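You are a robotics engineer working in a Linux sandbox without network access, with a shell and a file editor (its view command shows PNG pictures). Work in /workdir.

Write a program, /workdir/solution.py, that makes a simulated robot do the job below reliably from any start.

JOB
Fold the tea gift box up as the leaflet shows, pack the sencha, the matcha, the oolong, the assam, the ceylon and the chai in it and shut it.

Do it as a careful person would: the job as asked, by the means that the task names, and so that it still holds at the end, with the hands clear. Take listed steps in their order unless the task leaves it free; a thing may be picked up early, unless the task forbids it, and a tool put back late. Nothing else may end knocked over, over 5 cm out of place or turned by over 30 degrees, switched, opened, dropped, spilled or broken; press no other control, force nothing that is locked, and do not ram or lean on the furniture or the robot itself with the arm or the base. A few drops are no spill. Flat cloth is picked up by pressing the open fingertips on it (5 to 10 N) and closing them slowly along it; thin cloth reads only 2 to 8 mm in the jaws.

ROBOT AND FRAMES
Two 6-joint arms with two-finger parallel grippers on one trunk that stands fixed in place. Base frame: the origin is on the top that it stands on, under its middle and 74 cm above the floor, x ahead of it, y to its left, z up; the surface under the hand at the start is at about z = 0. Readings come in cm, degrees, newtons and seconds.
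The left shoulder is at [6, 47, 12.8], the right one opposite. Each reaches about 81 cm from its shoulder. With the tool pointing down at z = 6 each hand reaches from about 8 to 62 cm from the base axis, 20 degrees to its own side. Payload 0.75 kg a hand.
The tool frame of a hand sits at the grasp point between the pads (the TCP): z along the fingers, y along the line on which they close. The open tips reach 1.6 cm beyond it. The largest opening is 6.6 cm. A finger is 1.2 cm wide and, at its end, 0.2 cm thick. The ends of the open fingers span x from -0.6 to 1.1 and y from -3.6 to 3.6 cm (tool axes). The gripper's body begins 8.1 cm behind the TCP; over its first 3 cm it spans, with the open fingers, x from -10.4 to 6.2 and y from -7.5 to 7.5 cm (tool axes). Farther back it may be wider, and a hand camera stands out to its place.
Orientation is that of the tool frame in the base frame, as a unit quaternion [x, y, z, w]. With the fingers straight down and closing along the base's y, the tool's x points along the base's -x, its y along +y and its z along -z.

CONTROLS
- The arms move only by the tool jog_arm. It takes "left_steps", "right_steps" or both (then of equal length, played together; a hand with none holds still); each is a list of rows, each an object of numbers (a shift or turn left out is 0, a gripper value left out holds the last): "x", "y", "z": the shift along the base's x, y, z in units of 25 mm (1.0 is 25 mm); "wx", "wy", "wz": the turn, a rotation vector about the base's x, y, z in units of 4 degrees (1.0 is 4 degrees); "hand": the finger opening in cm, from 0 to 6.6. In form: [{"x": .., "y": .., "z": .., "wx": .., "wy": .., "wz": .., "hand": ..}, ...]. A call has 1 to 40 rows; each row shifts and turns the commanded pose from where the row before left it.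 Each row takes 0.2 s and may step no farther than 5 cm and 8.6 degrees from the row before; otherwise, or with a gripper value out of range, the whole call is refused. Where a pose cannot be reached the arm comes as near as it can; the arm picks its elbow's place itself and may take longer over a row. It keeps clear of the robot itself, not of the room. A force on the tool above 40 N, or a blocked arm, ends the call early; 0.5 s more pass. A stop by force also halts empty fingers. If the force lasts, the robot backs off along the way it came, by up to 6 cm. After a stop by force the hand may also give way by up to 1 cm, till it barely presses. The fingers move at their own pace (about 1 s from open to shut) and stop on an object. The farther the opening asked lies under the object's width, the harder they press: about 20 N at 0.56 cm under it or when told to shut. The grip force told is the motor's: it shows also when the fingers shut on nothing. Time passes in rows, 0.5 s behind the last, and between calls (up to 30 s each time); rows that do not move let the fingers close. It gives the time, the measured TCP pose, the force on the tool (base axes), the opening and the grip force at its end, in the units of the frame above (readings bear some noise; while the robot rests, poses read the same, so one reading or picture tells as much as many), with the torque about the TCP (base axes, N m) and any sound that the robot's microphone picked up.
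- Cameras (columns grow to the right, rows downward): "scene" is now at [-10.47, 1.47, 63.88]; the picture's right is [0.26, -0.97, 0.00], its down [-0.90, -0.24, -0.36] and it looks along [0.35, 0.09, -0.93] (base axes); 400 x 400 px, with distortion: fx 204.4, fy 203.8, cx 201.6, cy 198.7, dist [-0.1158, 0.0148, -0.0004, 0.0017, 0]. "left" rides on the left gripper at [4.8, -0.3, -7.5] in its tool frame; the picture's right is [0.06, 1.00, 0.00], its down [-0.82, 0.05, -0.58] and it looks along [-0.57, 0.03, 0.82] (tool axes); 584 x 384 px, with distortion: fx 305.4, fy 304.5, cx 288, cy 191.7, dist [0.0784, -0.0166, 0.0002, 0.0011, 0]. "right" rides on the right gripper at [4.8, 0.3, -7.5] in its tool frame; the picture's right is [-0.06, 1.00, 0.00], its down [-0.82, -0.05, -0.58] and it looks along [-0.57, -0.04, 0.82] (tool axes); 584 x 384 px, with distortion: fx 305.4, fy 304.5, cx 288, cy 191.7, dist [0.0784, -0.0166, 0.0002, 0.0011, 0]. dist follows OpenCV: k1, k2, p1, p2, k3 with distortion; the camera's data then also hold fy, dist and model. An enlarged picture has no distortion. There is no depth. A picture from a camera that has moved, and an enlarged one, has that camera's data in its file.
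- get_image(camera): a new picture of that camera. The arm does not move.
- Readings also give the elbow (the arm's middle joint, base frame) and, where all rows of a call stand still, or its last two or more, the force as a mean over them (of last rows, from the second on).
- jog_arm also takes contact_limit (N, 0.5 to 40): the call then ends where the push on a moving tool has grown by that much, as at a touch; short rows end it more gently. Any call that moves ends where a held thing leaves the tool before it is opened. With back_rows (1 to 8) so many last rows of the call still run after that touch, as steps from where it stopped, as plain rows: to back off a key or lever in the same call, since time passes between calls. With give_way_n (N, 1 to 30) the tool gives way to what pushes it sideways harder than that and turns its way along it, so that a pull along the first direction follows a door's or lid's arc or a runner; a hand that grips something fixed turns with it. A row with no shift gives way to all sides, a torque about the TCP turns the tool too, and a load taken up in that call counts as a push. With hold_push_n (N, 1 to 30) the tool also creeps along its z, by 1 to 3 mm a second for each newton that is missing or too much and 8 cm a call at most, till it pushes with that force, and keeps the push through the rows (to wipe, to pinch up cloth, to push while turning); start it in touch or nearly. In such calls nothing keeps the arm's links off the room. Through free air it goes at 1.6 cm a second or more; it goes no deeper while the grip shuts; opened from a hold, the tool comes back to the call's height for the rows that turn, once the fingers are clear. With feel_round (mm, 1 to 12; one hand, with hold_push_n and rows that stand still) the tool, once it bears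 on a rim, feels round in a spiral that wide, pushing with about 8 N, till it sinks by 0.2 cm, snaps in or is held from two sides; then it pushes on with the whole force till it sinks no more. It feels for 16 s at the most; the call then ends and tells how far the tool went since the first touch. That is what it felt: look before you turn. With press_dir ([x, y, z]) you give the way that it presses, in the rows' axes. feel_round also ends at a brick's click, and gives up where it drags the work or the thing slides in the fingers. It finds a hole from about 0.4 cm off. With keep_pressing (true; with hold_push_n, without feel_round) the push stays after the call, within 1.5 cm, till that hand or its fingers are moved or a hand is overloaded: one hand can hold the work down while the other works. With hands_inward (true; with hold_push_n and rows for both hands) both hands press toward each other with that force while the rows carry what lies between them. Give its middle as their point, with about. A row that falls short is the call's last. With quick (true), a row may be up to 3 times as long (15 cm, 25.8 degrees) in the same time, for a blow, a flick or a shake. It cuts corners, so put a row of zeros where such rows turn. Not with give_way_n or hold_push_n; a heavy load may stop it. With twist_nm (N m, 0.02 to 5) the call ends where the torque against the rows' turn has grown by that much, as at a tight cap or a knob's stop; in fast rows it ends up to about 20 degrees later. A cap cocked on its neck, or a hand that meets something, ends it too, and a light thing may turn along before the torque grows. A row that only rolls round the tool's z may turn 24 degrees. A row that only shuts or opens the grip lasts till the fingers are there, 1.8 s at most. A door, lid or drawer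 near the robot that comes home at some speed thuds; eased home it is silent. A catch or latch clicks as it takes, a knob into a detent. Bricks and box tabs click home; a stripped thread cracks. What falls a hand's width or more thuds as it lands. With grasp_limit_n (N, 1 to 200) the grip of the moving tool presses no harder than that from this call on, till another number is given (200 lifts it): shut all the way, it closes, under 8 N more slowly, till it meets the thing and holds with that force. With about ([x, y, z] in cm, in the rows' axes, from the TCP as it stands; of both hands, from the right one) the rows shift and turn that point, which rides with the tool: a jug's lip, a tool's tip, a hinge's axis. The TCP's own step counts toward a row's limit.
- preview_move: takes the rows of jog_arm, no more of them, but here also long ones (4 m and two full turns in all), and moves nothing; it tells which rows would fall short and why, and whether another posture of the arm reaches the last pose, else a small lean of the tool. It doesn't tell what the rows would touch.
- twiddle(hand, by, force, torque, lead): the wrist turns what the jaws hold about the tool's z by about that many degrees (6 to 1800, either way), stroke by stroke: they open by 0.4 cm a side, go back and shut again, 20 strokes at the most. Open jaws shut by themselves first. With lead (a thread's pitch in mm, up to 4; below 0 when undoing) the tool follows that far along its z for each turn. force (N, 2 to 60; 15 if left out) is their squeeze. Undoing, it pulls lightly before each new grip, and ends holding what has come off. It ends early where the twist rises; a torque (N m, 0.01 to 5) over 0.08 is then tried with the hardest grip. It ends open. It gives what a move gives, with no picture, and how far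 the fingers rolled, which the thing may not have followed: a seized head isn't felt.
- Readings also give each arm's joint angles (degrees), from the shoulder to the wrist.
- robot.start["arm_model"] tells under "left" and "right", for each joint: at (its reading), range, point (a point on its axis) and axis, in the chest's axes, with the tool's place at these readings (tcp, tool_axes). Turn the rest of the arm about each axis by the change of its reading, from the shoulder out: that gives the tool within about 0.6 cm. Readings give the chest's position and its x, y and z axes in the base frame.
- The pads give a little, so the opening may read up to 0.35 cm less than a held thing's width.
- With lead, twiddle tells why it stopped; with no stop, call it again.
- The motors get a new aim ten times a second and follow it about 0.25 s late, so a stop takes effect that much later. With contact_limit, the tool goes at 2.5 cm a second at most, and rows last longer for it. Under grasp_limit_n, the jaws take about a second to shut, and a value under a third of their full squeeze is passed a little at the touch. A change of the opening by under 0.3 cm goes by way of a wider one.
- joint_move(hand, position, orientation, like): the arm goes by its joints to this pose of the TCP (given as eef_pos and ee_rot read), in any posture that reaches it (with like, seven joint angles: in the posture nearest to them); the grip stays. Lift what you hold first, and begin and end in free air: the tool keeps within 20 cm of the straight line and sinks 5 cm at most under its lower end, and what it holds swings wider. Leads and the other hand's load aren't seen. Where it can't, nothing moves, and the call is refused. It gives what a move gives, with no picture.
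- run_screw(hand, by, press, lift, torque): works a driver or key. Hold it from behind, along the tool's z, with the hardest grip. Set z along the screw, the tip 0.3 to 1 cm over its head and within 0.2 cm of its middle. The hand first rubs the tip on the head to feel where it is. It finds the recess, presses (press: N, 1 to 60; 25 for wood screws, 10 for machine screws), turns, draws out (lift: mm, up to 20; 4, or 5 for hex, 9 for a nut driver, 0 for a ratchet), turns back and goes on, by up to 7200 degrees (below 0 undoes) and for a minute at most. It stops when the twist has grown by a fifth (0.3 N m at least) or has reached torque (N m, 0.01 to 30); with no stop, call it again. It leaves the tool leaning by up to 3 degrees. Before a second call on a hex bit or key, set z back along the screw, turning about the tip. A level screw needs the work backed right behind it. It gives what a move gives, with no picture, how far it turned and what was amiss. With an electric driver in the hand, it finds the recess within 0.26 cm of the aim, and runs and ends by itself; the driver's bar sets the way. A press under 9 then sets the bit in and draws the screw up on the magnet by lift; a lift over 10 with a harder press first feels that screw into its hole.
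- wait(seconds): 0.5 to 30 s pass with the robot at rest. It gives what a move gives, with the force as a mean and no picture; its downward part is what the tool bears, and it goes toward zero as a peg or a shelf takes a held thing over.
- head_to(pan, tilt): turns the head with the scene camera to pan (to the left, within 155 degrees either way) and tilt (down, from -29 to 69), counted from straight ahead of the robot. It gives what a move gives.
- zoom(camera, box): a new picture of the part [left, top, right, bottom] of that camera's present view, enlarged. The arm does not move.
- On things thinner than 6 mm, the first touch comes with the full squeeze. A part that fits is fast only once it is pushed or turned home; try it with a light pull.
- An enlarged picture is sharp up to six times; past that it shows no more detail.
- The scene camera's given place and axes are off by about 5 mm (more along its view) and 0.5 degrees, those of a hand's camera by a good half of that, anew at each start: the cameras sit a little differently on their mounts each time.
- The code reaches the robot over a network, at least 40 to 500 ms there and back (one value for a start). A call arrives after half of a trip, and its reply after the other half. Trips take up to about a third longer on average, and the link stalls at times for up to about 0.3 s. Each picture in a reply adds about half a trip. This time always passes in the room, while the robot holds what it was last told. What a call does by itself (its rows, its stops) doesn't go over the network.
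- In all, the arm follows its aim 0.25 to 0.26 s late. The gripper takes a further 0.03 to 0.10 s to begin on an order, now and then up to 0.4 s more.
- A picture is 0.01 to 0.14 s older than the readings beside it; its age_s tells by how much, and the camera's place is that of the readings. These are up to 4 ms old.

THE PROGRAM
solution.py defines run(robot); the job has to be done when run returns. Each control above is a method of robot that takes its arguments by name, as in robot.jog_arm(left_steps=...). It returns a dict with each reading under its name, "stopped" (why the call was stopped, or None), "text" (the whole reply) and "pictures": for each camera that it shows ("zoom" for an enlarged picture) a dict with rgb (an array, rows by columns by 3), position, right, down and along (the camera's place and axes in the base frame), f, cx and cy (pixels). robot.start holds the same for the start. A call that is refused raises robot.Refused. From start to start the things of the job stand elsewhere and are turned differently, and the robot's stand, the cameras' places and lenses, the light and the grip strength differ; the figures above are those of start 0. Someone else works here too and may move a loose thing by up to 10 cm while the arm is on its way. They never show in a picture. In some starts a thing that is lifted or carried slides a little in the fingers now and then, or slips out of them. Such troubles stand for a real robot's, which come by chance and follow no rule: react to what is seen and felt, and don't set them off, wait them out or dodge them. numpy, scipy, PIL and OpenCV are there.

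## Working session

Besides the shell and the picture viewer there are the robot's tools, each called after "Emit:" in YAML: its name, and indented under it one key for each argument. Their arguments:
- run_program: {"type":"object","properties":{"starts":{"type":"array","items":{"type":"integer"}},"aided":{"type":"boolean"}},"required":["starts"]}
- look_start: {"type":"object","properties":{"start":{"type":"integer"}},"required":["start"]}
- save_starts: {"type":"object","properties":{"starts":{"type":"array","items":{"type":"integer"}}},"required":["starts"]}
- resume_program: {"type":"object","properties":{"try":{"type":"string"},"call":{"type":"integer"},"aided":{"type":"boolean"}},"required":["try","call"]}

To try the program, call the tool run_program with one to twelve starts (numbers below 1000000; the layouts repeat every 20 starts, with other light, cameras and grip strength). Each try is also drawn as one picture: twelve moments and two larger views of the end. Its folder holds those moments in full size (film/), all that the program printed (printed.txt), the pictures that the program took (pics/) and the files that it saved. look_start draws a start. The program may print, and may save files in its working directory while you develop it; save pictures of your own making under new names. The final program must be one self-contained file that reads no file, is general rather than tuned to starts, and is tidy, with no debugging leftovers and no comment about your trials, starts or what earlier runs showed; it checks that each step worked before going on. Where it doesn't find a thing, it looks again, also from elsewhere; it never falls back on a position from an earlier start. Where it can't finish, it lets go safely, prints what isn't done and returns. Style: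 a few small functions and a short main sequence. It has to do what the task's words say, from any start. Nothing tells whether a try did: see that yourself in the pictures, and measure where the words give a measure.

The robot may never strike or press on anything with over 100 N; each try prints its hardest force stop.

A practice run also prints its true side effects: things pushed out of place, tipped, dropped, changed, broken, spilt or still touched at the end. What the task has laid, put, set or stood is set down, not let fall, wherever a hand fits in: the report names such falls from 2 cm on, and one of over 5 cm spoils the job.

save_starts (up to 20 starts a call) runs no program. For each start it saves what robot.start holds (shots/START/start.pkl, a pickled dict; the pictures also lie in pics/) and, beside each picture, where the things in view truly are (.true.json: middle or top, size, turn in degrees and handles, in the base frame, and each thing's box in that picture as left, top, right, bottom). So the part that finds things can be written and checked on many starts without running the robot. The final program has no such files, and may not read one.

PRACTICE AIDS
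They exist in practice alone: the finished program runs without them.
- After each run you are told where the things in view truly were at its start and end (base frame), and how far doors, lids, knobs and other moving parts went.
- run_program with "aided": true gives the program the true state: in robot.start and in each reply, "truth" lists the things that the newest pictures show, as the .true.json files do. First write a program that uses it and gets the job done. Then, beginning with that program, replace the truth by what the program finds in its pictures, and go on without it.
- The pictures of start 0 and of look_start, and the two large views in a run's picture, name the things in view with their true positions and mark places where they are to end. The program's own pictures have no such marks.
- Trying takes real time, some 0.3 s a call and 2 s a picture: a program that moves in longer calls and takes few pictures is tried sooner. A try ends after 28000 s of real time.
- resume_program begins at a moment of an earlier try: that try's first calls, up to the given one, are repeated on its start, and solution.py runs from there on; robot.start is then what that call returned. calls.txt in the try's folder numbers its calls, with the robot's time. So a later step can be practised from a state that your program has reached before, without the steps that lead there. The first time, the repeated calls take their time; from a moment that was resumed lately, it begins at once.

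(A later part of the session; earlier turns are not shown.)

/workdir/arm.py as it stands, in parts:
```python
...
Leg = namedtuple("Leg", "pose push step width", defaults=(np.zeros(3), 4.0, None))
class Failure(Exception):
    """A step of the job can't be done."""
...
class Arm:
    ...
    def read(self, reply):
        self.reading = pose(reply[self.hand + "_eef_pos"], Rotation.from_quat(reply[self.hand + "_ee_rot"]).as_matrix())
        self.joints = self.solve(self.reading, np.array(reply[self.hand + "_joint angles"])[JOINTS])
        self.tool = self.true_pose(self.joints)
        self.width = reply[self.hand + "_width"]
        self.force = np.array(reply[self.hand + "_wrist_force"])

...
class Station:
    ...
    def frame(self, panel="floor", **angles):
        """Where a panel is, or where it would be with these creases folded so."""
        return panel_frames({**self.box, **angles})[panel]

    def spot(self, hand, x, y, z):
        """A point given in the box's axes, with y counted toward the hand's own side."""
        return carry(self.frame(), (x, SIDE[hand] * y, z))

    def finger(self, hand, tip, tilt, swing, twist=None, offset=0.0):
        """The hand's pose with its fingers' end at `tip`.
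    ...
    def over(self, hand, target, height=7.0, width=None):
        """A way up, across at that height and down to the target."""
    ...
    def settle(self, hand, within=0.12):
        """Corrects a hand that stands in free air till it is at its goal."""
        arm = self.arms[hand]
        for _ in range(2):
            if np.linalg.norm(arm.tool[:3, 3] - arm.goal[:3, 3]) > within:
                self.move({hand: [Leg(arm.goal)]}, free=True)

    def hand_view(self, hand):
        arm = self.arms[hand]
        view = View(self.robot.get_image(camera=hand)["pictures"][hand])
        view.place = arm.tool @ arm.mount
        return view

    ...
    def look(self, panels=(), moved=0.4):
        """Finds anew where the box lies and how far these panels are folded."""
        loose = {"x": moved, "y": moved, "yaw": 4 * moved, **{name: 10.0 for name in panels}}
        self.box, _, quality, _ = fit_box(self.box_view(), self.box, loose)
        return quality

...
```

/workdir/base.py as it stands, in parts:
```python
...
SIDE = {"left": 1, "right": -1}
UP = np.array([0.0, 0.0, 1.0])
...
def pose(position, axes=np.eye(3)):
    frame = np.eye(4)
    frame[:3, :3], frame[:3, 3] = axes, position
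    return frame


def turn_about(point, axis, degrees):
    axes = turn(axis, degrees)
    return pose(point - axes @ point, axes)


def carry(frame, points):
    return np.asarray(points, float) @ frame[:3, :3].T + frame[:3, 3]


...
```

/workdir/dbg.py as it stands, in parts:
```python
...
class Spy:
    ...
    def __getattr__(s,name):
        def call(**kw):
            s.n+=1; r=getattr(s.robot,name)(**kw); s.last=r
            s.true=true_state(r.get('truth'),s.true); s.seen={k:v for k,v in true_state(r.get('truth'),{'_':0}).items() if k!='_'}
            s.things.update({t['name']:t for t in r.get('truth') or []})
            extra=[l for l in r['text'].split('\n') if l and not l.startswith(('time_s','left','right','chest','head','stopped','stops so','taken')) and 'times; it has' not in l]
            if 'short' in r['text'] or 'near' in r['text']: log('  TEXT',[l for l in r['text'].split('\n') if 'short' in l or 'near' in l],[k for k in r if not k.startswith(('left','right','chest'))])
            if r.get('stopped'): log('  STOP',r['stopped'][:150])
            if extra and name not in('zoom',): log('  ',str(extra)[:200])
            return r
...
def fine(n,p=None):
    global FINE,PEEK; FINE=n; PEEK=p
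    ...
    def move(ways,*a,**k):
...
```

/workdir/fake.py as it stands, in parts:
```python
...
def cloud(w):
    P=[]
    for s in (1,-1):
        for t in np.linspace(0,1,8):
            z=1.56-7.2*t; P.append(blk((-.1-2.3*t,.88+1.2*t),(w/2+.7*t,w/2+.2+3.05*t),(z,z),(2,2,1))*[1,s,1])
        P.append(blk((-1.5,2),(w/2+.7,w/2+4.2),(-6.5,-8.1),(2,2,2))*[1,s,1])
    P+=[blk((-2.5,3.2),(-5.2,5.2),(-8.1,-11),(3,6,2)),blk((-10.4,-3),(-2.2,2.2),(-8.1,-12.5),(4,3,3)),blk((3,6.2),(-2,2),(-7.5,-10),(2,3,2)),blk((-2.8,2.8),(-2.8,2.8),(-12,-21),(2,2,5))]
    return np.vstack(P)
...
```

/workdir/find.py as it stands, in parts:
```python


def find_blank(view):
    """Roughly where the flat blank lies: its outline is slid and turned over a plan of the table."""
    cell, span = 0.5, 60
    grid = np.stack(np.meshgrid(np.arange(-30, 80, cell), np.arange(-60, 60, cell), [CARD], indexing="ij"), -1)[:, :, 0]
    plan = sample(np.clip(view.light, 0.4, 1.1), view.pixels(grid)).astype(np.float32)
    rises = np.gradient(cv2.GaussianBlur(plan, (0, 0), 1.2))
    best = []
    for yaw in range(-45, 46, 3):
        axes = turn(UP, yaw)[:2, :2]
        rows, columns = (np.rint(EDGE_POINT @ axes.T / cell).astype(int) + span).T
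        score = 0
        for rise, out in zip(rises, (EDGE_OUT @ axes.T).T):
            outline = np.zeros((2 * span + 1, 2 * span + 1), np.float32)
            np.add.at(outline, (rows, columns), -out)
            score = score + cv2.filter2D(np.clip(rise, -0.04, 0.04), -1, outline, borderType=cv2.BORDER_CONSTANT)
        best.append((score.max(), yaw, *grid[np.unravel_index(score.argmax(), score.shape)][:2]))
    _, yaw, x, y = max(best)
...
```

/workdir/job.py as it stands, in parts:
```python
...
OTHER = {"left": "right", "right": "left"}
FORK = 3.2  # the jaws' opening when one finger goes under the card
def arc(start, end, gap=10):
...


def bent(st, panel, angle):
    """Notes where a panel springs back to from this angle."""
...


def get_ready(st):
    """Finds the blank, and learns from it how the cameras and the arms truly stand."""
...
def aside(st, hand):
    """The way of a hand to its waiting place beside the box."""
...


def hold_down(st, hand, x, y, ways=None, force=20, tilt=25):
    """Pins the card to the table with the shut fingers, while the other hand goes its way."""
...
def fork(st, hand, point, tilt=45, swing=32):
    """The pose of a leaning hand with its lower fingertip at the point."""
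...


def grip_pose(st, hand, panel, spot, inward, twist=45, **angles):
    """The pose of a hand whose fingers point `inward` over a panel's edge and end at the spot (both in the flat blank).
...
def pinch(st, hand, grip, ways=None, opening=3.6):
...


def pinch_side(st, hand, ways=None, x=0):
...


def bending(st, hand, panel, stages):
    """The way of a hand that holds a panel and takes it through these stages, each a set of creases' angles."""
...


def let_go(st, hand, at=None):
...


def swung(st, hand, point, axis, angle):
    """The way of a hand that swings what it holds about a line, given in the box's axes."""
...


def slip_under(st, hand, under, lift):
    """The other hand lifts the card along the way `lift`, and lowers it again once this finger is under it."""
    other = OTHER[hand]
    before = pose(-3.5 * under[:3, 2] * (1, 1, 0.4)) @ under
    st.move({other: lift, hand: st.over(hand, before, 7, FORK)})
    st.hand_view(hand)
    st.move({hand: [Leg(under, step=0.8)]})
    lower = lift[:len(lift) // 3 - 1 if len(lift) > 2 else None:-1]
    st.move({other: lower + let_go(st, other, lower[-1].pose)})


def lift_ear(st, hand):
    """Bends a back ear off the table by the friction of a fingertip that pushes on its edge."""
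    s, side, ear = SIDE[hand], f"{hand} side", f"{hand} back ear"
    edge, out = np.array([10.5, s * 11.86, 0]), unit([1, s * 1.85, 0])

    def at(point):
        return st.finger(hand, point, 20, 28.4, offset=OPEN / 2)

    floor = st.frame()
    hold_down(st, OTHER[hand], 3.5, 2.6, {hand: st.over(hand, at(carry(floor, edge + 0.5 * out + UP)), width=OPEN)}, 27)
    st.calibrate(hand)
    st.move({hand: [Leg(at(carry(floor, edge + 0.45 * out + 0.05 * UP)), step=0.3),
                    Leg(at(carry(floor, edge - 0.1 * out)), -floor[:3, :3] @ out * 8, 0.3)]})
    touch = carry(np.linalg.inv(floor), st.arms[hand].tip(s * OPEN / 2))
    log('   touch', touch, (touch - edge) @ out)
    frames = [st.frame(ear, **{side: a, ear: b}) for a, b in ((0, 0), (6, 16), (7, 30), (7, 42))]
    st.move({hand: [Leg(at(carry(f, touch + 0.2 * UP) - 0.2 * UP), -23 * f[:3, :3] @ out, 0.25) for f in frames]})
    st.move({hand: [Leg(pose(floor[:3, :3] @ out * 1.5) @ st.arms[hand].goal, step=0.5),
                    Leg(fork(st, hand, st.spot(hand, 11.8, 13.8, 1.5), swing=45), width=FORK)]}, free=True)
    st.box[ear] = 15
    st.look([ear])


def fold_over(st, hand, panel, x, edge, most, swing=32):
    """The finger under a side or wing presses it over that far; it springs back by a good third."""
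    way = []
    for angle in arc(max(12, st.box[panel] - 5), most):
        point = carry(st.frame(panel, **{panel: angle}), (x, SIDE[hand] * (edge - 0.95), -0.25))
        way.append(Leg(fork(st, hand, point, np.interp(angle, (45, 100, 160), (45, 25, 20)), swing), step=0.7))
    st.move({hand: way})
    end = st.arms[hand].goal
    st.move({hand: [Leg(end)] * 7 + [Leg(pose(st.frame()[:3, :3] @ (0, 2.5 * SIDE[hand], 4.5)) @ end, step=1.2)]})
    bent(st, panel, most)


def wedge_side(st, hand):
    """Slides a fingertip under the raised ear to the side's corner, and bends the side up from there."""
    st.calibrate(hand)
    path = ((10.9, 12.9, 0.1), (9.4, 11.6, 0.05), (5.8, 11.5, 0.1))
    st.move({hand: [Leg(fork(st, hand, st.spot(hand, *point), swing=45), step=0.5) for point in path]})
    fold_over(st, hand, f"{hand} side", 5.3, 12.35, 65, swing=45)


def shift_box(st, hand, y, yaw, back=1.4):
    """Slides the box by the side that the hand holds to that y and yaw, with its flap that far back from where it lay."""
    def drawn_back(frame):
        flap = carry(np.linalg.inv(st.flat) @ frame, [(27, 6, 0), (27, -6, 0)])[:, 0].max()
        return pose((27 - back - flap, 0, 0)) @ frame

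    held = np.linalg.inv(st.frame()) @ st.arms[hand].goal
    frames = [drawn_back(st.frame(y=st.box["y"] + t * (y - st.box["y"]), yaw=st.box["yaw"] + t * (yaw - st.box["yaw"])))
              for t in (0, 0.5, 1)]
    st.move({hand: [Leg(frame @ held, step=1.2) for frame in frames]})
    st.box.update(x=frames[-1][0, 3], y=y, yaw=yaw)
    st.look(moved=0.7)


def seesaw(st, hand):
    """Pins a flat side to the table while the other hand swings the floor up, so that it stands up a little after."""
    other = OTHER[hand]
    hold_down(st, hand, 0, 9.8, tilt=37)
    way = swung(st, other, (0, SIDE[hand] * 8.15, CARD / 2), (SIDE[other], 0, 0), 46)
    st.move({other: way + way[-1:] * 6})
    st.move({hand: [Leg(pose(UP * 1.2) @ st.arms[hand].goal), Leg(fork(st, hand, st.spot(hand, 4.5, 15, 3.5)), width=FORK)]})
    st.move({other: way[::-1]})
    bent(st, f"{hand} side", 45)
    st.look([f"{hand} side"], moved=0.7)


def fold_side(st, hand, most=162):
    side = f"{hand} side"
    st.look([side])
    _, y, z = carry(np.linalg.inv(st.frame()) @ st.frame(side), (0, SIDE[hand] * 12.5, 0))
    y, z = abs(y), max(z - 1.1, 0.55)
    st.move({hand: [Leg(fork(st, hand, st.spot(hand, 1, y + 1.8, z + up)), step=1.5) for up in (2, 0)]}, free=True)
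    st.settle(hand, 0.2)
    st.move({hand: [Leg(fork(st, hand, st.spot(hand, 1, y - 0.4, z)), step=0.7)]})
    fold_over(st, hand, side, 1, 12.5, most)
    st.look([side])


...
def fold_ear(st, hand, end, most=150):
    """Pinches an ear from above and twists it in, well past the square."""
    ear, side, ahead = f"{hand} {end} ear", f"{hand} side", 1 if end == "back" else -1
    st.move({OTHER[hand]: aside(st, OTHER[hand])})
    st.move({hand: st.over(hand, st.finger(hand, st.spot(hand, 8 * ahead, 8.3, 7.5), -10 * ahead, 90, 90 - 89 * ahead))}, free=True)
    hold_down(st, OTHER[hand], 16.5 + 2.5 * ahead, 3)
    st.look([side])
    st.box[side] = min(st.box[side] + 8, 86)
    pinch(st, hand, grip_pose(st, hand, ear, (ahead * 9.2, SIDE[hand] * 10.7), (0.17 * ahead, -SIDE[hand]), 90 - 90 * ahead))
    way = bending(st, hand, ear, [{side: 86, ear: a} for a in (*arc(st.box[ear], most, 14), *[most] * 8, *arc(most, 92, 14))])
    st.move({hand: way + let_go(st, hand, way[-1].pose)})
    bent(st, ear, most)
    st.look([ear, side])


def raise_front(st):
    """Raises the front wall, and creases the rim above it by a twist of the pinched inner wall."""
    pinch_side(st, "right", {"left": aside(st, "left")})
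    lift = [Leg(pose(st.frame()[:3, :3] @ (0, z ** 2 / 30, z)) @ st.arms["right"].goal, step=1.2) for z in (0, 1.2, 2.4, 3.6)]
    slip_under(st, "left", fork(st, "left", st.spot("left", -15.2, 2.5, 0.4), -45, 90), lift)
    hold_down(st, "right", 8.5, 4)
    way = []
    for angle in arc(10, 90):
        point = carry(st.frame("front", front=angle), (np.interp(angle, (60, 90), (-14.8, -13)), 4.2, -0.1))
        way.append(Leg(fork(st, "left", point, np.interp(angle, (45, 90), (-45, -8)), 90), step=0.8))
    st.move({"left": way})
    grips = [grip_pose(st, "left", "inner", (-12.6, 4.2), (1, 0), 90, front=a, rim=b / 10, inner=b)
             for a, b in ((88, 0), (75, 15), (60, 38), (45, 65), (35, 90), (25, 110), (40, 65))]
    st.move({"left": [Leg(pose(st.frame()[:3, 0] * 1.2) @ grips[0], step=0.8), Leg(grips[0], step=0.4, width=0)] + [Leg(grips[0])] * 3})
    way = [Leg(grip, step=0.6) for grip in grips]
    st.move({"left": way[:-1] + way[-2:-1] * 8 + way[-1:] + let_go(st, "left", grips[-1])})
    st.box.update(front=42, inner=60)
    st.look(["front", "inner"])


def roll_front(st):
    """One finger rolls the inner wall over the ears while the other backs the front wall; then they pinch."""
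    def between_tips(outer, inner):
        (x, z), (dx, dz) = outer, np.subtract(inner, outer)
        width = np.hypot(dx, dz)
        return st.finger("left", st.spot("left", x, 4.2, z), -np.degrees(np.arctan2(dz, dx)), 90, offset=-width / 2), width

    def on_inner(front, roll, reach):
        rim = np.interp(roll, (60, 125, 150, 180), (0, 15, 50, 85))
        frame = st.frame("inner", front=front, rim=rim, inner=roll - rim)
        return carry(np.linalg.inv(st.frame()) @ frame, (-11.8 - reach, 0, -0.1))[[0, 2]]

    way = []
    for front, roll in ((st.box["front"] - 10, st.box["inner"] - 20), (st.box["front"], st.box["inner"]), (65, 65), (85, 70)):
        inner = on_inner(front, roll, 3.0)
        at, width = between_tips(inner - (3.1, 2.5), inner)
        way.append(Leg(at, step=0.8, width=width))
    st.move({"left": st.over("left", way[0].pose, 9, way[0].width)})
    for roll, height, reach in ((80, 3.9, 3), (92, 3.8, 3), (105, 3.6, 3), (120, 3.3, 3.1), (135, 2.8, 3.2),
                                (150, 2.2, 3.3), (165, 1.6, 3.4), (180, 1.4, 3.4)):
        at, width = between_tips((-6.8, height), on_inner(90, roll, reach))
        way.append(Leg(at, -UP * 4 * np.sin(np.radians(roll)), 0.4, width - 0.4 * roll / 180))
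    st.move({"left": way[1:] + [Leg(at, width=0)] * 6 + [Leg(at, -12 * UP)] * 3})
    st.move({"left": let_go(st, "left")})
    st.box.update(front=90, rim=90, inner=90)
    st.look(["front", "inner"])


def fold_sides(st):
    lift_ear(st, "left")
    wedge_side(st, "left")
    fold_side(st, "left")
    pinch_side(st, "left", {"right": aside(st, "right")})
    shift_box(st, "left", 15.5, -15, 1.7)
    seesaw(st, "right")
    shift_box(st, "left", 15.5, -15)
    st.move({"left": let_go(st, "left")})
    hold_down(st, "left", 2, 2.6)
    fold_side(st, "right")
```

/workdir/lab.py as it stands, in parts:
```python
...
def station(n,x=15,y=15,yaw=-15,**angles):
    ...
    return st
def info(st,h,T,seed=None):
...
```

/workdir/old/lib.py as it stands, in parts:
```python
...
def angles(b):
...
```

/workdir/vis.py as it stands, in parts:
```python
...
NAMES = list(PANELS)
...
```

```bash
cd /workdir; cat runs/049_start15/log.txt; ls runs/049_start15/pics | grep png | tail -12
```

```text
#98 233s  r 3.6,-9.0,2.2 e 0.1,-0.3,-0.2 F 1,-8,1 w3.6 | l 2.2,18.1,10.2 e 0.2,0.1,0.2 F 1,0,-2 w2.0 | x=13.6 y=16.0 yaw=-15 RBE=-11 RS=79 RFE=77 LS=84 LBE=-30 front=42
#99 235s  r 3.4,-8.7,2.3 e -0.1,-0.0,-0.2 F -0,-8,1 w0.2 | y=16.2 RS=76
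#100 236s  r 3.8,-8.1,2.6 e 0.3,0.0,0.1 F 0,-10,1 w0.2 | x=13.9 RS=89 RFE=85 front=41
#101 look (249, 365)  | off y=-0.1 RFE=-8 | unseen inner=48
#103 0s . l -14.5,4.2,11.1 e -0.1,0.0,0.1 F 2,3,-1 w4.0 | yaw=-14 inner=49 LFE=80
#105 0s . l -14.3,4.5,3.9 e 0.0,0.3,-0.0 F 0,-0,3 w4.0 | 
#107 0s . l -8.8,4.3,5.9 e -0.2,0.1,-0.1 F -3,-6,-1 w4.0 | yaw=-15 inner=59 rim=2 LFE=84 front=62 RFE=88
#109 0s . l -5.6,4.5,4.8 e -0.3,0.3,-0.2 F -1,-5,-1 w3.6 | x=14.1 LFE=88 rim=6 inner=84 front=81 LS=81
#111 0s . l -5.3,4.3,4.2 e -0.1,0.1,-0.0 F -1,2,1 w3.2 | LFE=89 rim=9 inner=99 front=85 RFE=89
#113 0s . l -5.4,4.1,3.0 e -0.0,-0.1,0.0 F -2,6,4 w2.5 | yaw=-14 inner=126 front=90 LS=85
#115 0s . l -6.0,4.0,1.8 e -0.2,-0.2,0.1 F 2,-3,8 w1.2 | x=13.7 inner=121 rim=46 LS=87
#117 0s . l -6.4,4.1,1.6 e -0.1,-0.1,0.2 F -1,2,3 w0.9 | yaw=-15 rim=58
#119 0s . l -6.4,4.2,1.5 e -0.1,-0.0,0.2 F 2,-8,20 w0.9 | 
#121 0s . l -6.0,4.4,5.8 e -0.2,0.2,-0.1 F -1,-1,-3 w2.0 | x=14.0 inner=77 LFE=85 rim=32 front=63 LS=84 back=2
#122 look (106, 217)  | off yaw=-1 inner=13 LFE=-4 rim=58 front=25 back=-2 RFE=-3 | unseen 
#123 266s  l 2.0,17.8,10.1 e -0.0,-0.2,0.1 F -4,1,-2 w2.0 | RFE=87 inner=71 front=52
#124 look (189, 258)  | off x=-0.2 yaw=-1 inner=6 | unseen front=56
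134_left.png
137_left.png
139_left.png
141_left.png
143_left.png
145_left.png
147_left.png
150_left.png
152_left.png
154_left.png
155_zoom.png
157_zoom.png
```

```bash
cd /workdir && python3 mont.py 49 3 290 143 145 147 150 152 154
```

```text
6 pics
```

View /tmp/m0.png

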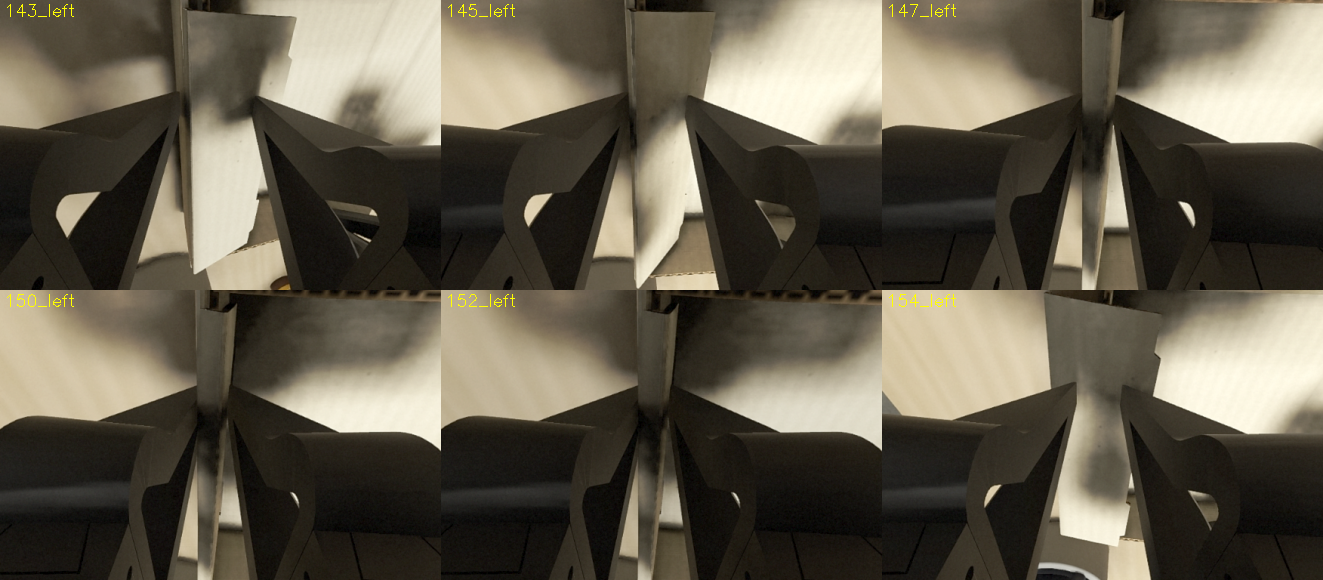

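```bash
cd /workdir && python3 - <<'E'
from lab import *
from scipy.spatial import cKDTree
st=station(15,x=13.8,y=16.1,yaw=-15)
L=st.finger('left',st.spot('left',-6.3,4.2,1.4),0,90)
A=carry(L,Fk.cloud(1)); print(info(st,'left',L))
for y,tilt,swing,twist in ((3.5,50,65,65),(3.5,50,80,80),(2,50,80,80),(3.5,45,70,70),(3.5,55,60,60),(3.5,50,90,90),(5,45,70,70)):
    down=st.finger('right',st.spot('right',-6.9,y,4.7),tilt,swing,twist)
    C=Fk.cloud(0); B=carry(down,C)
    d,i=cKDTree(A).query(B); j=d.argmin(); Bb=carry(np.linalg.inv(st.frame()),B)
    print(y,tilt,swing,twist,'%.1f'%d.min(),C[j],info(st,'right',down),'minz',Bb[:,2].min().round(1))
E
```

```text
q 84,-5,137,-0,48,-21 err 0.0 pole 11.1 leaf 25.7 tcp 8.7,21.4,3.0
3.5 50 65 65 0.4 [ 2.   4.2 -6.5] q 76,44,68,56,56,-3 err 0.0 pole 9.1 leaf 22.9 tcp 7.4,14.0,5.7 minz 4.5
3.5 50 80 80 0.6 [-2.07  2.81 -4.61] q 74,54,49,52,74,-5 err 0.0 pole 11.1 leaf 22.9 tcp 7.5,14.4,5.7 minz 4.5
2 50 80 80 0.3 [ 1.91  2.81 -4.61] q 74,59,39,51,77,-1 err 0.0 pole 12.2 leaf 22.4 tcp 7.9,15.8,5.7 minz 4.5
3.5 45 70 70 0.4 [-2.07  2.81 -4.61] q 76,47,60,48,63,2 err 0.0 pole 9.6 leaf 23.8 tcp 7.4,14.2,5.8 minz 4.6
3.5 55 60 60 0.6 [ 2.08  3.25 -5.64] q 75,42,76,66,51,-10 err 0.0 pole 8.5 leaf 22.2 tcp 7.4,13.9,5.6 minz 4.5
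3.5 50 90 90 0.7 [-2.07  2.81 -4.61] q 74,67,25,50,90,-2 err 0.0 pole 12.5 leaf 23.4 tcp 7.5,14.6,5.7 minz 4.5
5 45 70 70 0.4 [-1.5  4.2 -6.5] q 76,44,67,49,61,-0 err 0.0 pole 8.5 leaf 24.3 tcp 7.0,12.7,5.8 minz 4.6
```

```bash
cd /workdir && python3 - <<'E'
from lab import *
from scipy.spatial import cKDTree
st=station(15,x=13.8,y=16.1,yaw=-15)
for ly,lean in ((4.2,20),(4.2,25),(5,20)):
  p=st.spot('left',-6.3,ly,1.4)
  L=turn_about(p,st.frame()[:3,0],-lean)@st.finger('left',p,0,90)
  A=carry(L,Fk.cloud(1)); print('LEFT',ly,lean,info(st,'left',L), carry(np.linalg.inv(st.frame()),A)[:,1].min())
  for y,tilt,swing,twist in ((4,50,65,65),(4,45,50,50),(4,35,45,-12),(4,45,45,-12),(5.5,45,60,60),(5.5,35,40,-12)):
    down=st.finger('right',st.spot('right',-6.9,y,4.7),tilt,swing,twist)
    C=Fk.cloud(0); B=carry(down,C)
    d,i=cKDTree(A).query(B); j=d.argmin(); Bb=carry(np.linalg.inv(st.frame()),B)
    print('  ',y,tilt,swing,twist,'%.1f'%d.min(),C[j],info(st,'right',down))
E
```

```text
LEFT 4.2 20 q 76,-15,151,21,28,-46 err 0.0 pole 15.3 leaf 25.6 tcp 8.8,21.9,3.0 -2.6353687937539974
   4 50 65 65 1.9 [-1.5  4.2 -6.5] q 76,43,70,57,56,-4 err 0.0 pole 8.7 leaf 23.1 tcp 7.3,13.6,5.7
   4 45 50 50 1.9 [-1.5  4.2 -6.5] q 79,37,79,51,41,11 err 0.0 pole 6.7 leaf 24.1 tcp 7.1,13.3,5.8
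   4 35 45 -12 1.2 [ 2.   4.2 -6.5] q 83,37,75,31,43,97 err 0.0 pole 6.7 leaf 24.7 tcp 6.8,13.1,5.8
   4 45 45 -12 2.6 [ 3.2  5.2 -8.1] q 80,35,84,51,35,79 err 0.0 pole 6.4 leaf 23.4 tcp 6.9,12.9,5.6
   5.5 45 60 60 2.6 [-2.5  5.2 -8.1] q 78,38,77,51,50,3 err 0.0 pole 6.9 leaf 24.4 tcp 6.8,12.1,5.8
   5.5 35 40 -12 2.5 [ 3.2  5.2 -8.1] q 84,33,82,29,38,97 err 0.0 pole 4.9 leaf 25.7 tcp 6.4,11.6,5.8
LEFT 4.2 25 q 73,-16,154,33,24,-60 err 0.0 pole 16.4 leaf 25.2 tcp 8.9,22.1,3.0 -1.496568613710302
   4 50 65 65 2.6 [-2.5  5.2 -8.1] q 76,43,70,57,56,-4 err 0.0 pole 8.7 leaf 23.1 tcp 7.3,13.6,5.7
   4 45 50 50 2.8 [-2.5  5.2 -8.1] q 79,37,79,51,41,11 err 0.0 pole 6.7 leaf 24.1 tcp 7.1,13.3,5.8
   4 35 45 -12 1.6 [ 3.2  5.2 -8.1] q 83,37,75,31,43,97 err 0.0 pole 6.7 leaf 24.7 tcp 6.8,13.1,5.8
   4 45 45 -12 3.3 [ 3.2  5.2 -8.1] q 80,35,84,51,35,79 err 0.0 pole 6.4 leaf 23.4 tcp 6.9,12.9,5.6
   5.5 45 60 60 3.4 [-2.5  5.2 -8.1] q 78,38,77,51,50,3 err 0.0 pole 6.9 leaf 24.4 tcp 6.8,12.1,5.8
   5.5 35 40 -12 3.3 [ 3.2  5.2 -8.1] q 84,33,82,29,38,97 err 0.0 pole 4.9 leaf 25.7 tcp 6.4,11.6,5.8
LEFT 5 20 q 75,-16,152,21,28,-48 err 0.0 pole 16.0 leaf 25.3 tcp 9.1,22.7,3.0 -1.8353687937539966
   4 50 65 65 2.5 [-1.5  4.2 -6.5] q 76,43,70,57,56,-4 err 0.0 pole 8.7 leaf 23.1 tcp 7.3,13.6,5.7
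   4 45 50 50 2.6 [-1.5  4.2 -6.5] q 79,37,79,51,41,11 err 0.0 pole 6.7 leaf 24.1 tcp 7.1,13.3,5.8
   4 35 45 -12 1.7 [ 3.2  5.2 -8.1] q 83,37,75,31,43,97 err 0.0 pole 6.7 leaf 24.7 tcp 6.8,13.1,5.8
   4 45 45 -12 3.1 [ 3.2  5.2 -8.1] q 80,35,84,51,35,79 err 0.0 pole 6.4 leaf 23.4 tcp 6.9,12.9,5.6
   5.5 45 60 60 3.2 [-2.5  5.2 -8.1] q 78,38,77,51,50,3 err 0.0 pole 6.9 leaf 24.4 tcp 6.8,12.1,5.8
   5.5 35 40 -12 3.2 [ 3.2  5.2 -8.1] q 84,33,82,29,38,97 err 0.0 pole 4.9 leaf 25.7 tcp 6.4,11.6,5.8
```

```bash
cd /workdir && python3 - <<'E'
s=open('job.py').read()
old=s[s.index("def roll_front(st):"):s.index("def fold_sides(st):")]
new='''def roll_front(st):
    """One finger rolls the inner wall over the ears while the other backs the front wall; the tabs are pressed home."""
    def astride(front, roll, height=None):
        rim = np.interp(roll, (60, 130, 165, 180), (0, 10, 45, 60))
        frame = np.linalg.inv(st.frame()) @ st.frame("inner", front=front, rim=rim, inner=roll - rim)
        inner = carry(frame, (-14.8 - np.interp(roll, (105, 165), (0, 0.5)), 0, -0.1))
        outer = inner - (3.1, 0, 2.5) if height is None else np.array([-6.8, 0, height])
        (x, _, z), (dx, _, dz) = outer, inner - outer
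        tip, width = st.spot("left", x, 4.5, z), np.hypot(dx, dz)
        lean = turn_about(tip, st.frame()[:3, 0], np.interp(roll, (80, 165), (0, -20)))
        at = lean @ st.finger("left", tip, -np.degrees(np.arctan2(dz, dx)), 90, offset=-width / 2)
        return Leg(at, -UP * 4 * np.sin(np.radians(roll)), 0.5, width - 0.4 * roll / 180 * (height is not None))

    pinch_side(st, "right", {"left": aside(st, "left")}, 3.5)
    st.move({"right": bending(st, "right", "right side", [{"right side": 90}])})
    st.box["right side"] = 90
    st.look(["front", "inner"])
    front, inner = st.box["front"], st.box["inner"]
    start = astride(front - 10, inner - 20)
    way = [astride(front, inner), astride(65, 65), astride(85, 70)]
    way += [astride(90, *stage) for stage in ((80, 3.9), (92, 3.8), (105, 3.6), (120, 3.3), (135, 2.8), (150, 2.2), (168, 1.6))]
    st.move({"left": st.over("left", start.pose, 9, start.width) + way})
    st.move({"right": let_go(st, "right")})
    press = st.finger("right", st.spot("right", -7, 5.5, 4.5), 48, 60)
    st.move({"right": [Leg(pose(1.5 * UP) @ press, width=0), Leg(press, -18 * UP, 0.5)]})
    shut = astride(90, 180, 1.5).pose
    st.move({"left": [Leg(shut, step=0.2, width=0)] + [Leg(shut)] * 5})
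    st.move({"right": [Leg(pose(2 * UP) @ press)] + aside(st, "right")[2:]})
    st.move({"left": let_go(st, "left")})
    st.box.update(front=90, rim=90, inner=90)
    st.look(["front", "inner"])


'''
s=s.replace(old,new)
open('job.py','w').write(s)
d=open('dbg.py').read()
d=d.replace("s.n+=1; r=getattr(s.robot,name)(**kw); s.last=r","s.n+=1; r=getattr(s.robot,name)(**kw); s.last={**s.last,**r}")
open('dbg.py','w').write(d)
E
cat > e2.py <<'E'
def main(st):
    if 'FAKE' in globals():
        get_ready(st); st.box.update(x=13.7,y=16.1,yaw=-15,front=44,inner=49); st.box.update({'left side':82,'right side':78})
    fine(3)
    try: roll_front(st)
    except Failure:
        fine(0)
        st.hand_view('left'); st.look(['front'])
    fine(0)
    st.move({"left": aside(st, "left")}); st.look(['front'])
E
./mk.sh e2.py && python3 fake.py 15 && ./mk.sh -r 047_start15 97 e2.py
```

```text
start 15
time 54 []
```

```bash
cd /workdir
python3 - <<'E'
s=open('job.py').read()
# generalised fold_over
old=s[s.index("def fold_over("):s.index("def wedge_side(")]
new='''def fold_over(st, hand, panel, spot, most, swing=32, tilts=(45, 25, 20)):
    """The finger at this spot under a panel presses it over that far; it springs back by a good third."""
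    way = []
    for angle in arc(max(12, st.box[panel] - 5), most):
        point = carry(st.frame(panel, **{panel: angle}), (spot[0], SIDE[hand] * spot[1], -0.25))
        way.append(Leg(fork(st, hand, point, np.interp(angle, (45, 100, 160), tilts), swing), step=0.7, width=FORK))
    end = way[-1].pose
    st.move({hand: way + way[-1:] * 8 + [Leg(pose(-end[:3, 2] * (7, 7, 4.8)) @ end, step=1.2)]})
    bent(st, panel, most)


'''
s=s.replace(old,new)
s=s.replace('fold_over(st, hand, f"{hand} side", 5.3, 12.35, 65, swing=45)','fold_over(st, hand, f"{hand} side", (5.3, 11.4), 65, swing=45)')
s=s.replace('fold_over(st, hand, side, 1, 12.5, most)','fold_over(st, hand, side, (1, 11.55), most)')
old=s[s.index("def slip_under("):s.index("def lift_ear(")]
new='''def slip_under(st, hand, under, lift, width=FORK):
    """The other hand lifts the card along the way `lift`, and lowers it again once this finger is under it."""
    other = OTHER[hand]
    before = pose(-4 * under[:3, 2] * (1, 1, 0.4)) @ under
    st.move({other: lift, hand: st.over(hand, before, 7, width)})
    st.settle(hand, 0.25)
    st.move({hand: [Leg(under, step=0.8)]})
    st.move({other: lift[::-1]})


'''
s=s.replace(old,new)
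s=s.replace('''-45, 90), lift)
    hold_down(st, "right", 8.5, 4)''','''-45, 90), lift)
    st.move({"right": let_go(st, "right")})
    hold_down(st, "right", 8.5, 4)''')
s=s.replace('''    st.box[side] = min(st.box[side] + 8, 86)
''','''    st.box[side] = min(st.box[side] + 8, 88)
''').replace("[{side: 86, ear: a} for a in","[{side: 88, ear: a} for a in")
s=s.replace('''    st.box.update(front=90, rim=90, inner=90)
    st.look(["front", "inner"])
''','''    st.box.update({name: 90 for name in NAMES if name in ("front", "rim", "inner") or name.endswith(("side", "front ear"))})
    st.look(["front", "inner"])
''')
s=s.replace("def fold_sides(st):",'''def pinch_front(st, hand, ways=None, lean=20):
    inward = -np.tan(np.radians(lean)), -SIDE[hand]
    pinch(st, hand, grip_pose(st, hand, f"{hand} front ear", (-9.6, SIDE[hand] * 10.8), inward, 90), ways)


def pushing_lid(st, hand, x, edge, stages):
    """The way of the shut fingers as they push the lid from behind at its edge; a stage gives its two creases' angles."""
    way = []
    for back, lid in stages:
        frame = st.frame("lid", back=back, lid=lid)
        tilt = np.interp(back + lid, (70, 160), (50, 25))
        at = st.finger(hand, carry(frame, (x, SIDE[hand] * (edge - 1.7), 0)), tilt, 35)
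        gap = max(0.2, 1.1 - 2.7 * at[:3, 2] @ frame[:3, 2])
        way.append(Leg(pose(-gap * frame[:3, 2]) @ at, step=1.2))
    return way


def raise_back(st):
    """Tips the box to get under the lid, and raises the back wall by it."""
    pinch_front(st, "right", {"left": aside(st, "left")})
    way = pushing_lid(st, "left", 18.5, 11.3, [(back, 0) for back in arc(22, 94)])
    slip_under(st, "left", way[0].pose, swung(st, "right", (-6.8, 0, 0), (0, -1, 0), 13), 0)
    st.move({"left": way + way[-1:] * 8 + way[:0:-1] + [Leg(pose(st.frame()[:3, 1] * 5) @ way[1].pose)]})
    bent(st, "back", 92)
    shift_box(st, "right", 10.5, -15)
    st.look(["back", "lid"])


def pinch_flap(st, ways=None):
    pinch(st, "left", grip_pose(st, "left", "flap", (25.3, 2.5), (-1, 0), 90), ways)


def fold_flap(st):
    """Twists the flap up while laying the lid down, and presses it over on the lid."""
    pinch_flap(st)
    stages = [{"back": t * st.box["back"], "lid": 0, "flap": 100 * (1 - t)} for t in np.linspace(1, 0, 8)]
    st.move({"left": bending(st, "left", "flap", stages)})
    st.box.update(stages[-1])
    fold_over(st, "left", "flap", (26, 2.5), 175, 90, (5, 5, 20))
    st.look(["back", "flap"])


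def pinch_wing(st, hand, ways=None, lean=0):
    pinch(st, hand, grip_pose(st, hand, f"{hand} wing", (17, SIDE[hand] * 9.6), (-np.tan(np.radians(lean)), -SIDE[hand])), ways)


def fold_wing(st, hand, held):
    """The other hand lifts the lid by the panel that it holds, and then pins it; the wing is pressed over on the lid."""
    other, wing = OTHER[hand], f"{hand} wing"
    lift = bending(st, other, held, [{"back": back} for back in (3, 7.5)])
    slip_under(st, hand, fork(st, hand, st.spot(hand, 18.5, 10.3, 0.4)), lift)
    st.move({other: let_go(st, other)})
    st.box["back"] = 0
    hold_down(st, other, 16, 2.6)
    fold_over(st, hand, wing, (18.5, 10.35), 168)
    st.look([wing])


def fold_lid(st):
    fold_flap(st)
    pinch_flap(st, {"right": let_go(st, "right")})
    fold_wing(st, "right", "flap")
    pinch_wing(st, "right", {"left": aside(st, "left")})
    fold_wing(st, "left", "right wing")
    pinch_wing(st, "left", {"right": aside(st, "right")}, 40)
    way = bending(st, "left", "left wing", [{"back": back} for back in (*arc(0, 90), *[90] * 8, *arc(90, 48))])
    st.move({"left": way + let_go(st, "left", way[-1].pose)})
    st.box["back"] = 47
    st.move({"left": aside(st, "left")})
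    st.look(["back", "lid", "flap", "left wing", "right wing"], moved=0.7)


def shut(st):
    """One hand steadies the box while the other pushes the lid over and presses it home."""
    stages = [(back, 0) for back in arc(st.box["back"] - 10, 90)] + [(90, lid) for lid in arc(10, 90, 8)]
    way = pushing_lid(st, "right", 16.5, 7.7, stages)
    pinch_front(st, "left", {"right": st.over("right", pose(-4 * st.frame()[:3, 1]) @ way[0].pose, width=0)}, 30)
    st.move({"right": way[:-5]})
    st.move({"left": let_go(st, "left") + aside(st, "left")[2:]})
    st.move({"right": way[-5:] + [way[-1]._replace(push=-10 * UP)] * 6})
    st.move({"right": [Leg(pose(4 * UP) @ way[-1].pose, step=0.5)]})
    st.box.update(back=90, lid=90)
    st.move({"right": aside(st, "right")})
    st.look(["back", "lid"])


def fold_sides(st):''')
open('job.py','w').write(s)
E
cat > e2.py <<'E'
def main(st):
    if 'FAKE' in globals():
        get_ready(st); st.box.update(x=13.7,y=16.1,yaw=-15,front=44,inner=49); st.box.update({'left side':82,'right side':78,'left back ear':-30,'right back ear':-11})
    fine(4)
    roll_front(st)
    fine(0)
    if 'FAKE' not in globals() and st.robot.true['rim'] < 75 and st.robot.true['inner'] < 80: raise Failure('no click')
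    fold_ear(st, "right", "back"); fold_ear(st, "left", "back")
    raise_back(st); fold_lid(st); fine(3); shut(st)
E
./mk.sh e2.py && python3 fake.py 15 4 1
```

```text
start 15
  hold_down:598<fold_ear:748 left leaflet -0.5;
  hold_down:601<fold_ear:748 left leaflet -0.5;
  pinch:620<fold_ear:751 left leaflet -0.5;
  pinch:621<fold_ear:751 left leaflet -0.5;
  fold_ear:753 left leaflet -0.5;
  fold_ear:753 left leaflet -0.5;
  fold_ear:746 left leaflet -0.5;
  fold_ear:747 left leaflet 0.6;
  pinch:620<pinch_front:814 right pole 3.2;
  slip_under:649<raise_back:833 right pole 2.3; left leaflet -2.9;
  slip_under:651<raise_back:833 left leaflet -2.6; right pole 2.3;
  slip_under:652<raise_back:833 left leaflet -1.4; right pole 2.3;
  raise_back:834 left leaflet -1.4;
  raise_back:834 left leaflet -1.4;
  shift_box:706<raise_back:836 left leaflet -1.4; right pole 1.3;
  pinch:620<pinch_flap:841 left leaflet -3.2; right pole 1.3; left limit 0.0; left jump -142.9; left UNREACHED -131.2;
  pinch:621<pinch_flap:841 left UNREACHED -97.1; left limit 0.0; left leaflet -8.0; right pole 1.3;
  fold_flap:848<fold_lid:871 left UNREACHED -130.8; left limit 0.0; left leaflet -9.4; right pole 1.3; left jump -286.6; left q5 -105.0;
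  fold_over:685<fold_flap:850 left UNREACHED -5.6; left q5 -101.7; left limit 0.0; right pole 1.3;
  pinch:620<pinch_flap:841 left UNREACHED -9.3; left q5 -105.0; left limit 0.0; right pole 1.3;
  pinch:621<pinch_flap:841 left UNREACHED -8.8; left q5 -60.6; left limit 0.0; right pole 1.3;
  slip_under:649<fold_wing:862 left UNREACHED -14.3; left q5 -58.6; left limit 0.0; right pole 1.3; hands 0.6;
  slip_under:652<fold_wing:862 left UNREACHED -14.3; left q5 -58.6; left limit 0.0; hands 1.6;
  fold_wing:863<fold_lid:873 left UNREACHED -11.1; left q5 -64.6; left limit 0.0; hands 1.6;
  hold_down:598<fold_wing:865 left UNREACHED -36.9; left q5 -79.3; left limit 0.0;
  hold_down:601<fold_wing:865 left UNREACHED -31.7; left q5 -62.8; left limit 0.0;
  fold_over:685<fold_wing:866 hands 1.5;
  pinch:620<pinch_wing:855 left UNREACHED -36.9; left q5 -73.2; left limit 0.0;
  slip_under:649<fold_wing:862 left q5 -87.3; left leaflet -1.4;
  slip_under:651<fold_wing:862 left q5 -78.9; left leaflet -1.1;
  slip_under:652<fold_wing:862 left leaflet -0.2;
  fold_wing:863<fold_lid:875 left leaflet -0.2;
  hold_down:598<fold_wing:865 left leaflet -0.2;
  hold_down:601<fold_wing:865 left leaflet -0.2;
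  fold_over:685<fold_wing:866 left q5 -77.0; left leaflet -0.2; hands 1.3;
  pinch:620<pinch_wing:855 left q5 -105.0; left limit 0.0; left UNREACHED -33.7; left leaflet -2.1; left jump -24.5;
  pinch:621<pinch_wing:855 left UNREACHED -27.1; left q5 -105.0; left limit 0.0; left leaflet -2.2;
  fold_lid:878 left UNREACHED -81.4; left q5 -105.0; left limit 0.0; left leaflet -2.2; left jump -115.6;
time 249 []
start 4
  pinch:620<pinch_front:814 right pole 3.2;
  slip_under:649<raise_back:833 right pole 2.3; left leaflet 0.4;
  slip_under:651<raise_back:833 left leaflet 0.6; right pole 2.3;
  slip_under:652<raise_back:833 left leaflet 1.5; right pole 2.3;
  raise_back:834 left leaflet 1.5;
  shift_box:706<raise_back:836 right pole 1.5;
  pinch:620<pinch_flap:841 right pole 1.5; left limit 0.0; left jump -158.3; left UNREACHED -131.1; left leaflet -4.5;
  pinch:621<pinch_flap:841 left UNREACHED -97.9; left limit 0.0; left leaflet -9.4; right pole 1.5;
  fold_flap:848<fold_lid:871 left UNREACHED -130.3; left limit 0.0; left leaflet -10.6; right pole 1.5; left jump -286.4; left q5 -105.0;
  fold_over:685<fold_flap:850 left UNREACHED -5.5; left q5 -102.0; left limit 0.0; right pole 1.5;
  pinch:620<pinch_flap:841 left UNREACHED -9.3; left q5 -105.0; left limit 0.0; right pole 1.5;
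  pinch:621<pinch_flap:841 left UNREACHED -8.8; left q5 -60.7; left limit 0.0; right pole 1.5;
  slip_under:649<fold_wing:862 left UNREACHED -14.3; left q5 -58.6; left limit 0.0; right pole 1.5; hands 0.6;
  slip_under:652<fold_wing:862 left UNREACHED -14.3; left q5 -58.6; left limit 0.0; hands 1.6;
  fold_wing:863<fold_lid:873 left UNREACHED -11.0; left q5 -64.7; left limit 0.0; hands 1.6;
  hold_down:598<fold_wing:865 left UNREACHED -36.8; left q5 -79.5; left limit 0.0;
  hold_down:601<fold_wing:865 left UNREACHED -31.6; left q5 -63.0; left limit 0.0;
  fold_over:685<fold_wing:866 hands 1.5;
  pinch:620<pinch_wing:855 left UNREACHED -36.8; left q5 -73.4; left limit 0.0;
  slip_under:649<fold_wing:862 left q5 -87.4; left leaflet 0.2;
  slip_under:651<fold_wing:862 left q5 -79.1; left leaflet 0.4;
  slip_under:652<fold_wing:862 left leaflet 0.9;
  fold_wing:863<fold_lid:875 left leaflet 0.9;
  hold_down:598<fold_wing:865 left leaflet 0.9;
  hold_down:601<fold_wing:865 left leaflet 0.9;
  fold_over:685<fold_wing:866 left q5 -77.2; left leaflet 0.9; hands 1.3;
  pinch:620<pinch_wing:855 left q5 -105.0; left limit 0.0; left UNREACHED -33.7; left leaflet -2.1; left jump -23.2;
  pinch:621<pinch_wing:855 left UNREACHED -27.2; left q5 -105.0; left limit 0.0; left leaflet -1.8;
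  fold_lid:878 left UNREACHED -80.7; left q5 -105.0; left limit 0.0; left leaflet -1.8; left jump -115.5;
time 249 []
start 1
  hold_down:598<fold_ear:748 left leaflet 0.3;
  hold_down:601<fold_ear:748 left leaflet 0.3;
  pinch:620<fold_ear:751 left leaflet 0.3;
  pinch:621<fold_ear:751 left leaflet 0.3;
  fold_ear:753 left leaflet 0.3;
  fold_ear:753 left leaflet 0.3;
  fold_ear:746 left leaflet 0.3;
  fold_ear:747 left leaflet 1.4;
  pinch:620<pinch_front:814 right pole 3.2;
  slip_under:649<raise_back:833 right pole 2.3; left leaflet -1.9;
  slip_under:651<raise_back:833 left leaflet -1.6; right pole 2.3;
  slip_under:652<raise_back:833 left leaflet -0.5; right pole 2.3;
  raise_back:834 left leaflet -0.5;
  raise_back:834 left leaflet -0.0;
  shift_box:706<raise_back:836 left leaflet -0.0; right pole 1.4;
  pinch:620<pinch_flap:841 left leaflet -3.5; right pole 1.4; left limit 0.0; left jump -153.6; left UNREACHED -131.2;
  pinch:621<pinch_flap:841 left UNREACHED -97.6; left limit 0.0; left leaflet -8.4; right pole 1.4;
  fold_flap:848<fold_lid:871 left UNREACHED -130.6; left limit 0.0; left leaflet -9.8; right pole 1.4; left jump -286.6; left q5 -105.0;
  fold_over:685<fold_flap:850 left UNREACHED -5.6; left q5 -101.8; left limit 0.0; right pole 1.4;
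  pinch:620<pinch_flap:841 left UNREACHED -9.3; left q5 -105.0; left limit 0.0; right pole 1.4;
  pinch:621<pinch_flap:841 left UNREACHED -8.8; left q5 -60.6; left limit 0.0; right pole 1.4;
  slip_under:649<fold_wing:862 left UNREACHED -14.3; left q5 -58.6; left limit 0.0; right pole 1.4; hands 0.6;
  slip_under:652<fold_wing:862 left UNREACHED -14.3; left q5 -58.6; left limit 0.0; hands 1.6;
  fold_wing:863<fold_lid:873 left UNREACHED -11.1; left q5 -64.6; left limit 0.0; hands 1.6;
  hold_down:598<fold_wing:865 left UNREACHED -36.9; left q5 -79.4; left limit 0.0;
  hold_down:601<fold_wing:865 left UNREACHED -31.7; left q5 -62.9; left limit 0.0;
  fold_over:685<fold_wing:866 hands 1.5;
  pinch:620<pinch_wing:855 left UNREACHED -36.9; left q5 -73.3; left limit 0.0;
  slip_under:649<fold_wing:862 left q5 -87.3; left leaflet -0.9;
  slip_under:651<fold_wing:862 left q5 -79.0; left leaflet -0.6;
  slip_under:652<fold_wing:862 left leaflet 0.2;
  fold_wing:863<fold_lid:875 left leaflet 0.2;
  hold_down:598<fold_wing:865 left leaflet 0.2;
  hold_down:601<fold_wing:865 left leaflet 0.2;
  fold_over:685<fold_wing:866 left q5 -77.1; left leaflet 0.1; hands 1.3;
  pinch:620<pinch_wing:855 left q5 -105.0; left limit 0.0; left UNREACHED -33.7; left leaflet -2.2; left jump -23.8;
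  pinch:621<pinch_wing:855 left UNREACHED -27.2; left q5 -105.0; left limit 0.0; left leaflet -2.1;
  fold_lid:878 left UNREACHED -81.2; left q5 -105.0; left limit 0.0; left leaflet -2.1; left jump -115.6;
time 249 []
```

```bash
cd /workdir && python3 - <<'E'
s=open('job.py').read()
old=s[s.index("def shift_box("):s.index("def seesaw(")]
new='''def slide_box(st, hand, **place):
    """Slides the box to that place by what the hand holds of it."""
    st.move({hand: bending(st, hand, "floor", [place])})
    st.box.update(place)


def drawn_back(st, back, **place):
    """This place of the blank, moved so that its flap lies that far back from where it lay."""
    flap = carry(np.linalg.inv(st.flat) @ st.frame(**place), [(27, 6, 0), (27, -6, 0)])[:, 0].max()
    return {**st.box, **place, "x": st.box["x"] + 27 - back - flap}


def shift_box(st, hand, y, yaw, back=1.4):
    for t in (0, 0.5, 1):
        pass


'''
new=s[s.index("def shift_box("):s.index("def seesaw(")]+'''def slide_box(st, hand, **place):
    """Slides the box to that place by what the hand holds of it."""
    st.move({hand: bending(st, hand, "floor", [place])})
    st.box.update(place)


'''
s=s.replace(old,new)
s=s.replace("hold_down(st, OTHER[hand], 16.5 + 2.5 * ahead, 3)","hold_down(st, OTHER[hand], 15 + ahead, 4)")
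old=s[s.index("def raise_back("):s.index("def fold_flap(")]
new='''def raise_back(st):
    """Tips the box to get under the lid, and raises the back wall by it."""
    pinch_front(st, "left", {"right": aside(st, "right")})
    way = pushing_lid(st, "right", 17, 11.3, [(back, 0) for back in arc(23, 94)])
    slip_under(st, "right", way[0].pose, swung(st, "left", (-6.8, 0, 0), (0, -1, 0), 13), 0)
    st.move({"right": way + way[-1:] * 8 + way[:0:-1] + [Leg(pose(st.frame()[:3, 1] * -5) @ way[1].pose)]})
    bent(st, "back", 92)
    slide_box(st, "left", x=13, y=12.5, yaw=0)
    st.move({"left": let_go(st, "left") + aside(st, "left")[2:]})
    st.look(["back", "lid"], moved=0.7)


def pinch_flap(st, ways=None):
    pinch(st, "left", grip_pose(st, "left", "flap", (25.3, 2.5), (-1, -0.4), 90), ways)


'''
s=s.replace(old,new)
s=s.replace('''    pinch_flap(st)
    stages''','''    hold_down(st, "right", 1, 2.6)
    pinch_flap(st)
    stages''')
s=s.replace('pinch_flap(st, {"right": let_go(st, "right")})','pinch_flap(st, {"right": aside(st, "right")})')
s=s.replace("st.spot(hand, 18.5, 10.3, 0.4)","st.spot(hand, 16.8, 10.3, 0.4)").replace("(18.5, 10.35), 168","(16.8, 10.35), 168").replace("for back in (3, 7.5)","for back in (3, 8.5)").replace("hold_down(st, other, 16, 2.6)","hold_down(st, other, 15.5, 3.2)")
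s=s.replace('pinch_wing(st, "right", {"left": aside(st, "left")})','pinch_wing(st, "right", {"left": aside(st, "left")}, -15)')
open('job.py','w').write(s)
E
./mk.sh e2.py && python3 fake.py 15 4 | cut -c1-170
```

```text
start 15
  hold_down:598<fold_ear:754 left leaflet 1.4;
  hold_down:601<fold_ear:754 left leaflet 1.4;
  pinch:620<fold_ear:757 left leaflet 1.4;
  pinch:621<fold_ear:757 left leaflet 1.4;
  fold_ear:759 left leaflet 1.4;
  fold_ear:759 left leaflet 1.4;
  fold_ear:752 left leaflet 1.4;
  fold_over:685<fold_wing:874 hands 2.0;
  fold_over:685<fold_wing:874 hands 1.9;
  pinch:620<pinch_wing:863 left leaflet -1.6;
  pinch:621<pinch_wing:863 left leaflet -1.4;
  fold_lid:886 left leaflet -1.4;
  pinch:620<pinch_front:820 left q5 11.1;
  pinch:621<pinch_front:820 left q5 11.1;
  shut:898 left q5 11.1;
time 255 []
start 4
  fold_over:685<fold_wing:874 hands 2.0;
  fold_over:685<fold_wing:874 hands 1.9;
  pinch:620<pinch_wing:863 left leaflet 0.9;
  pinch:621<pinch_wing:863 left leaflet 1.2;
  fold_lid:886 left leaflet 1.2;
  pinch:620<pinch_front:820 left q5 11.1;
  pinch:621<pinch_front:820 left q5 11.1;
  shut:898 left q5 11.1;
time 255 []
```

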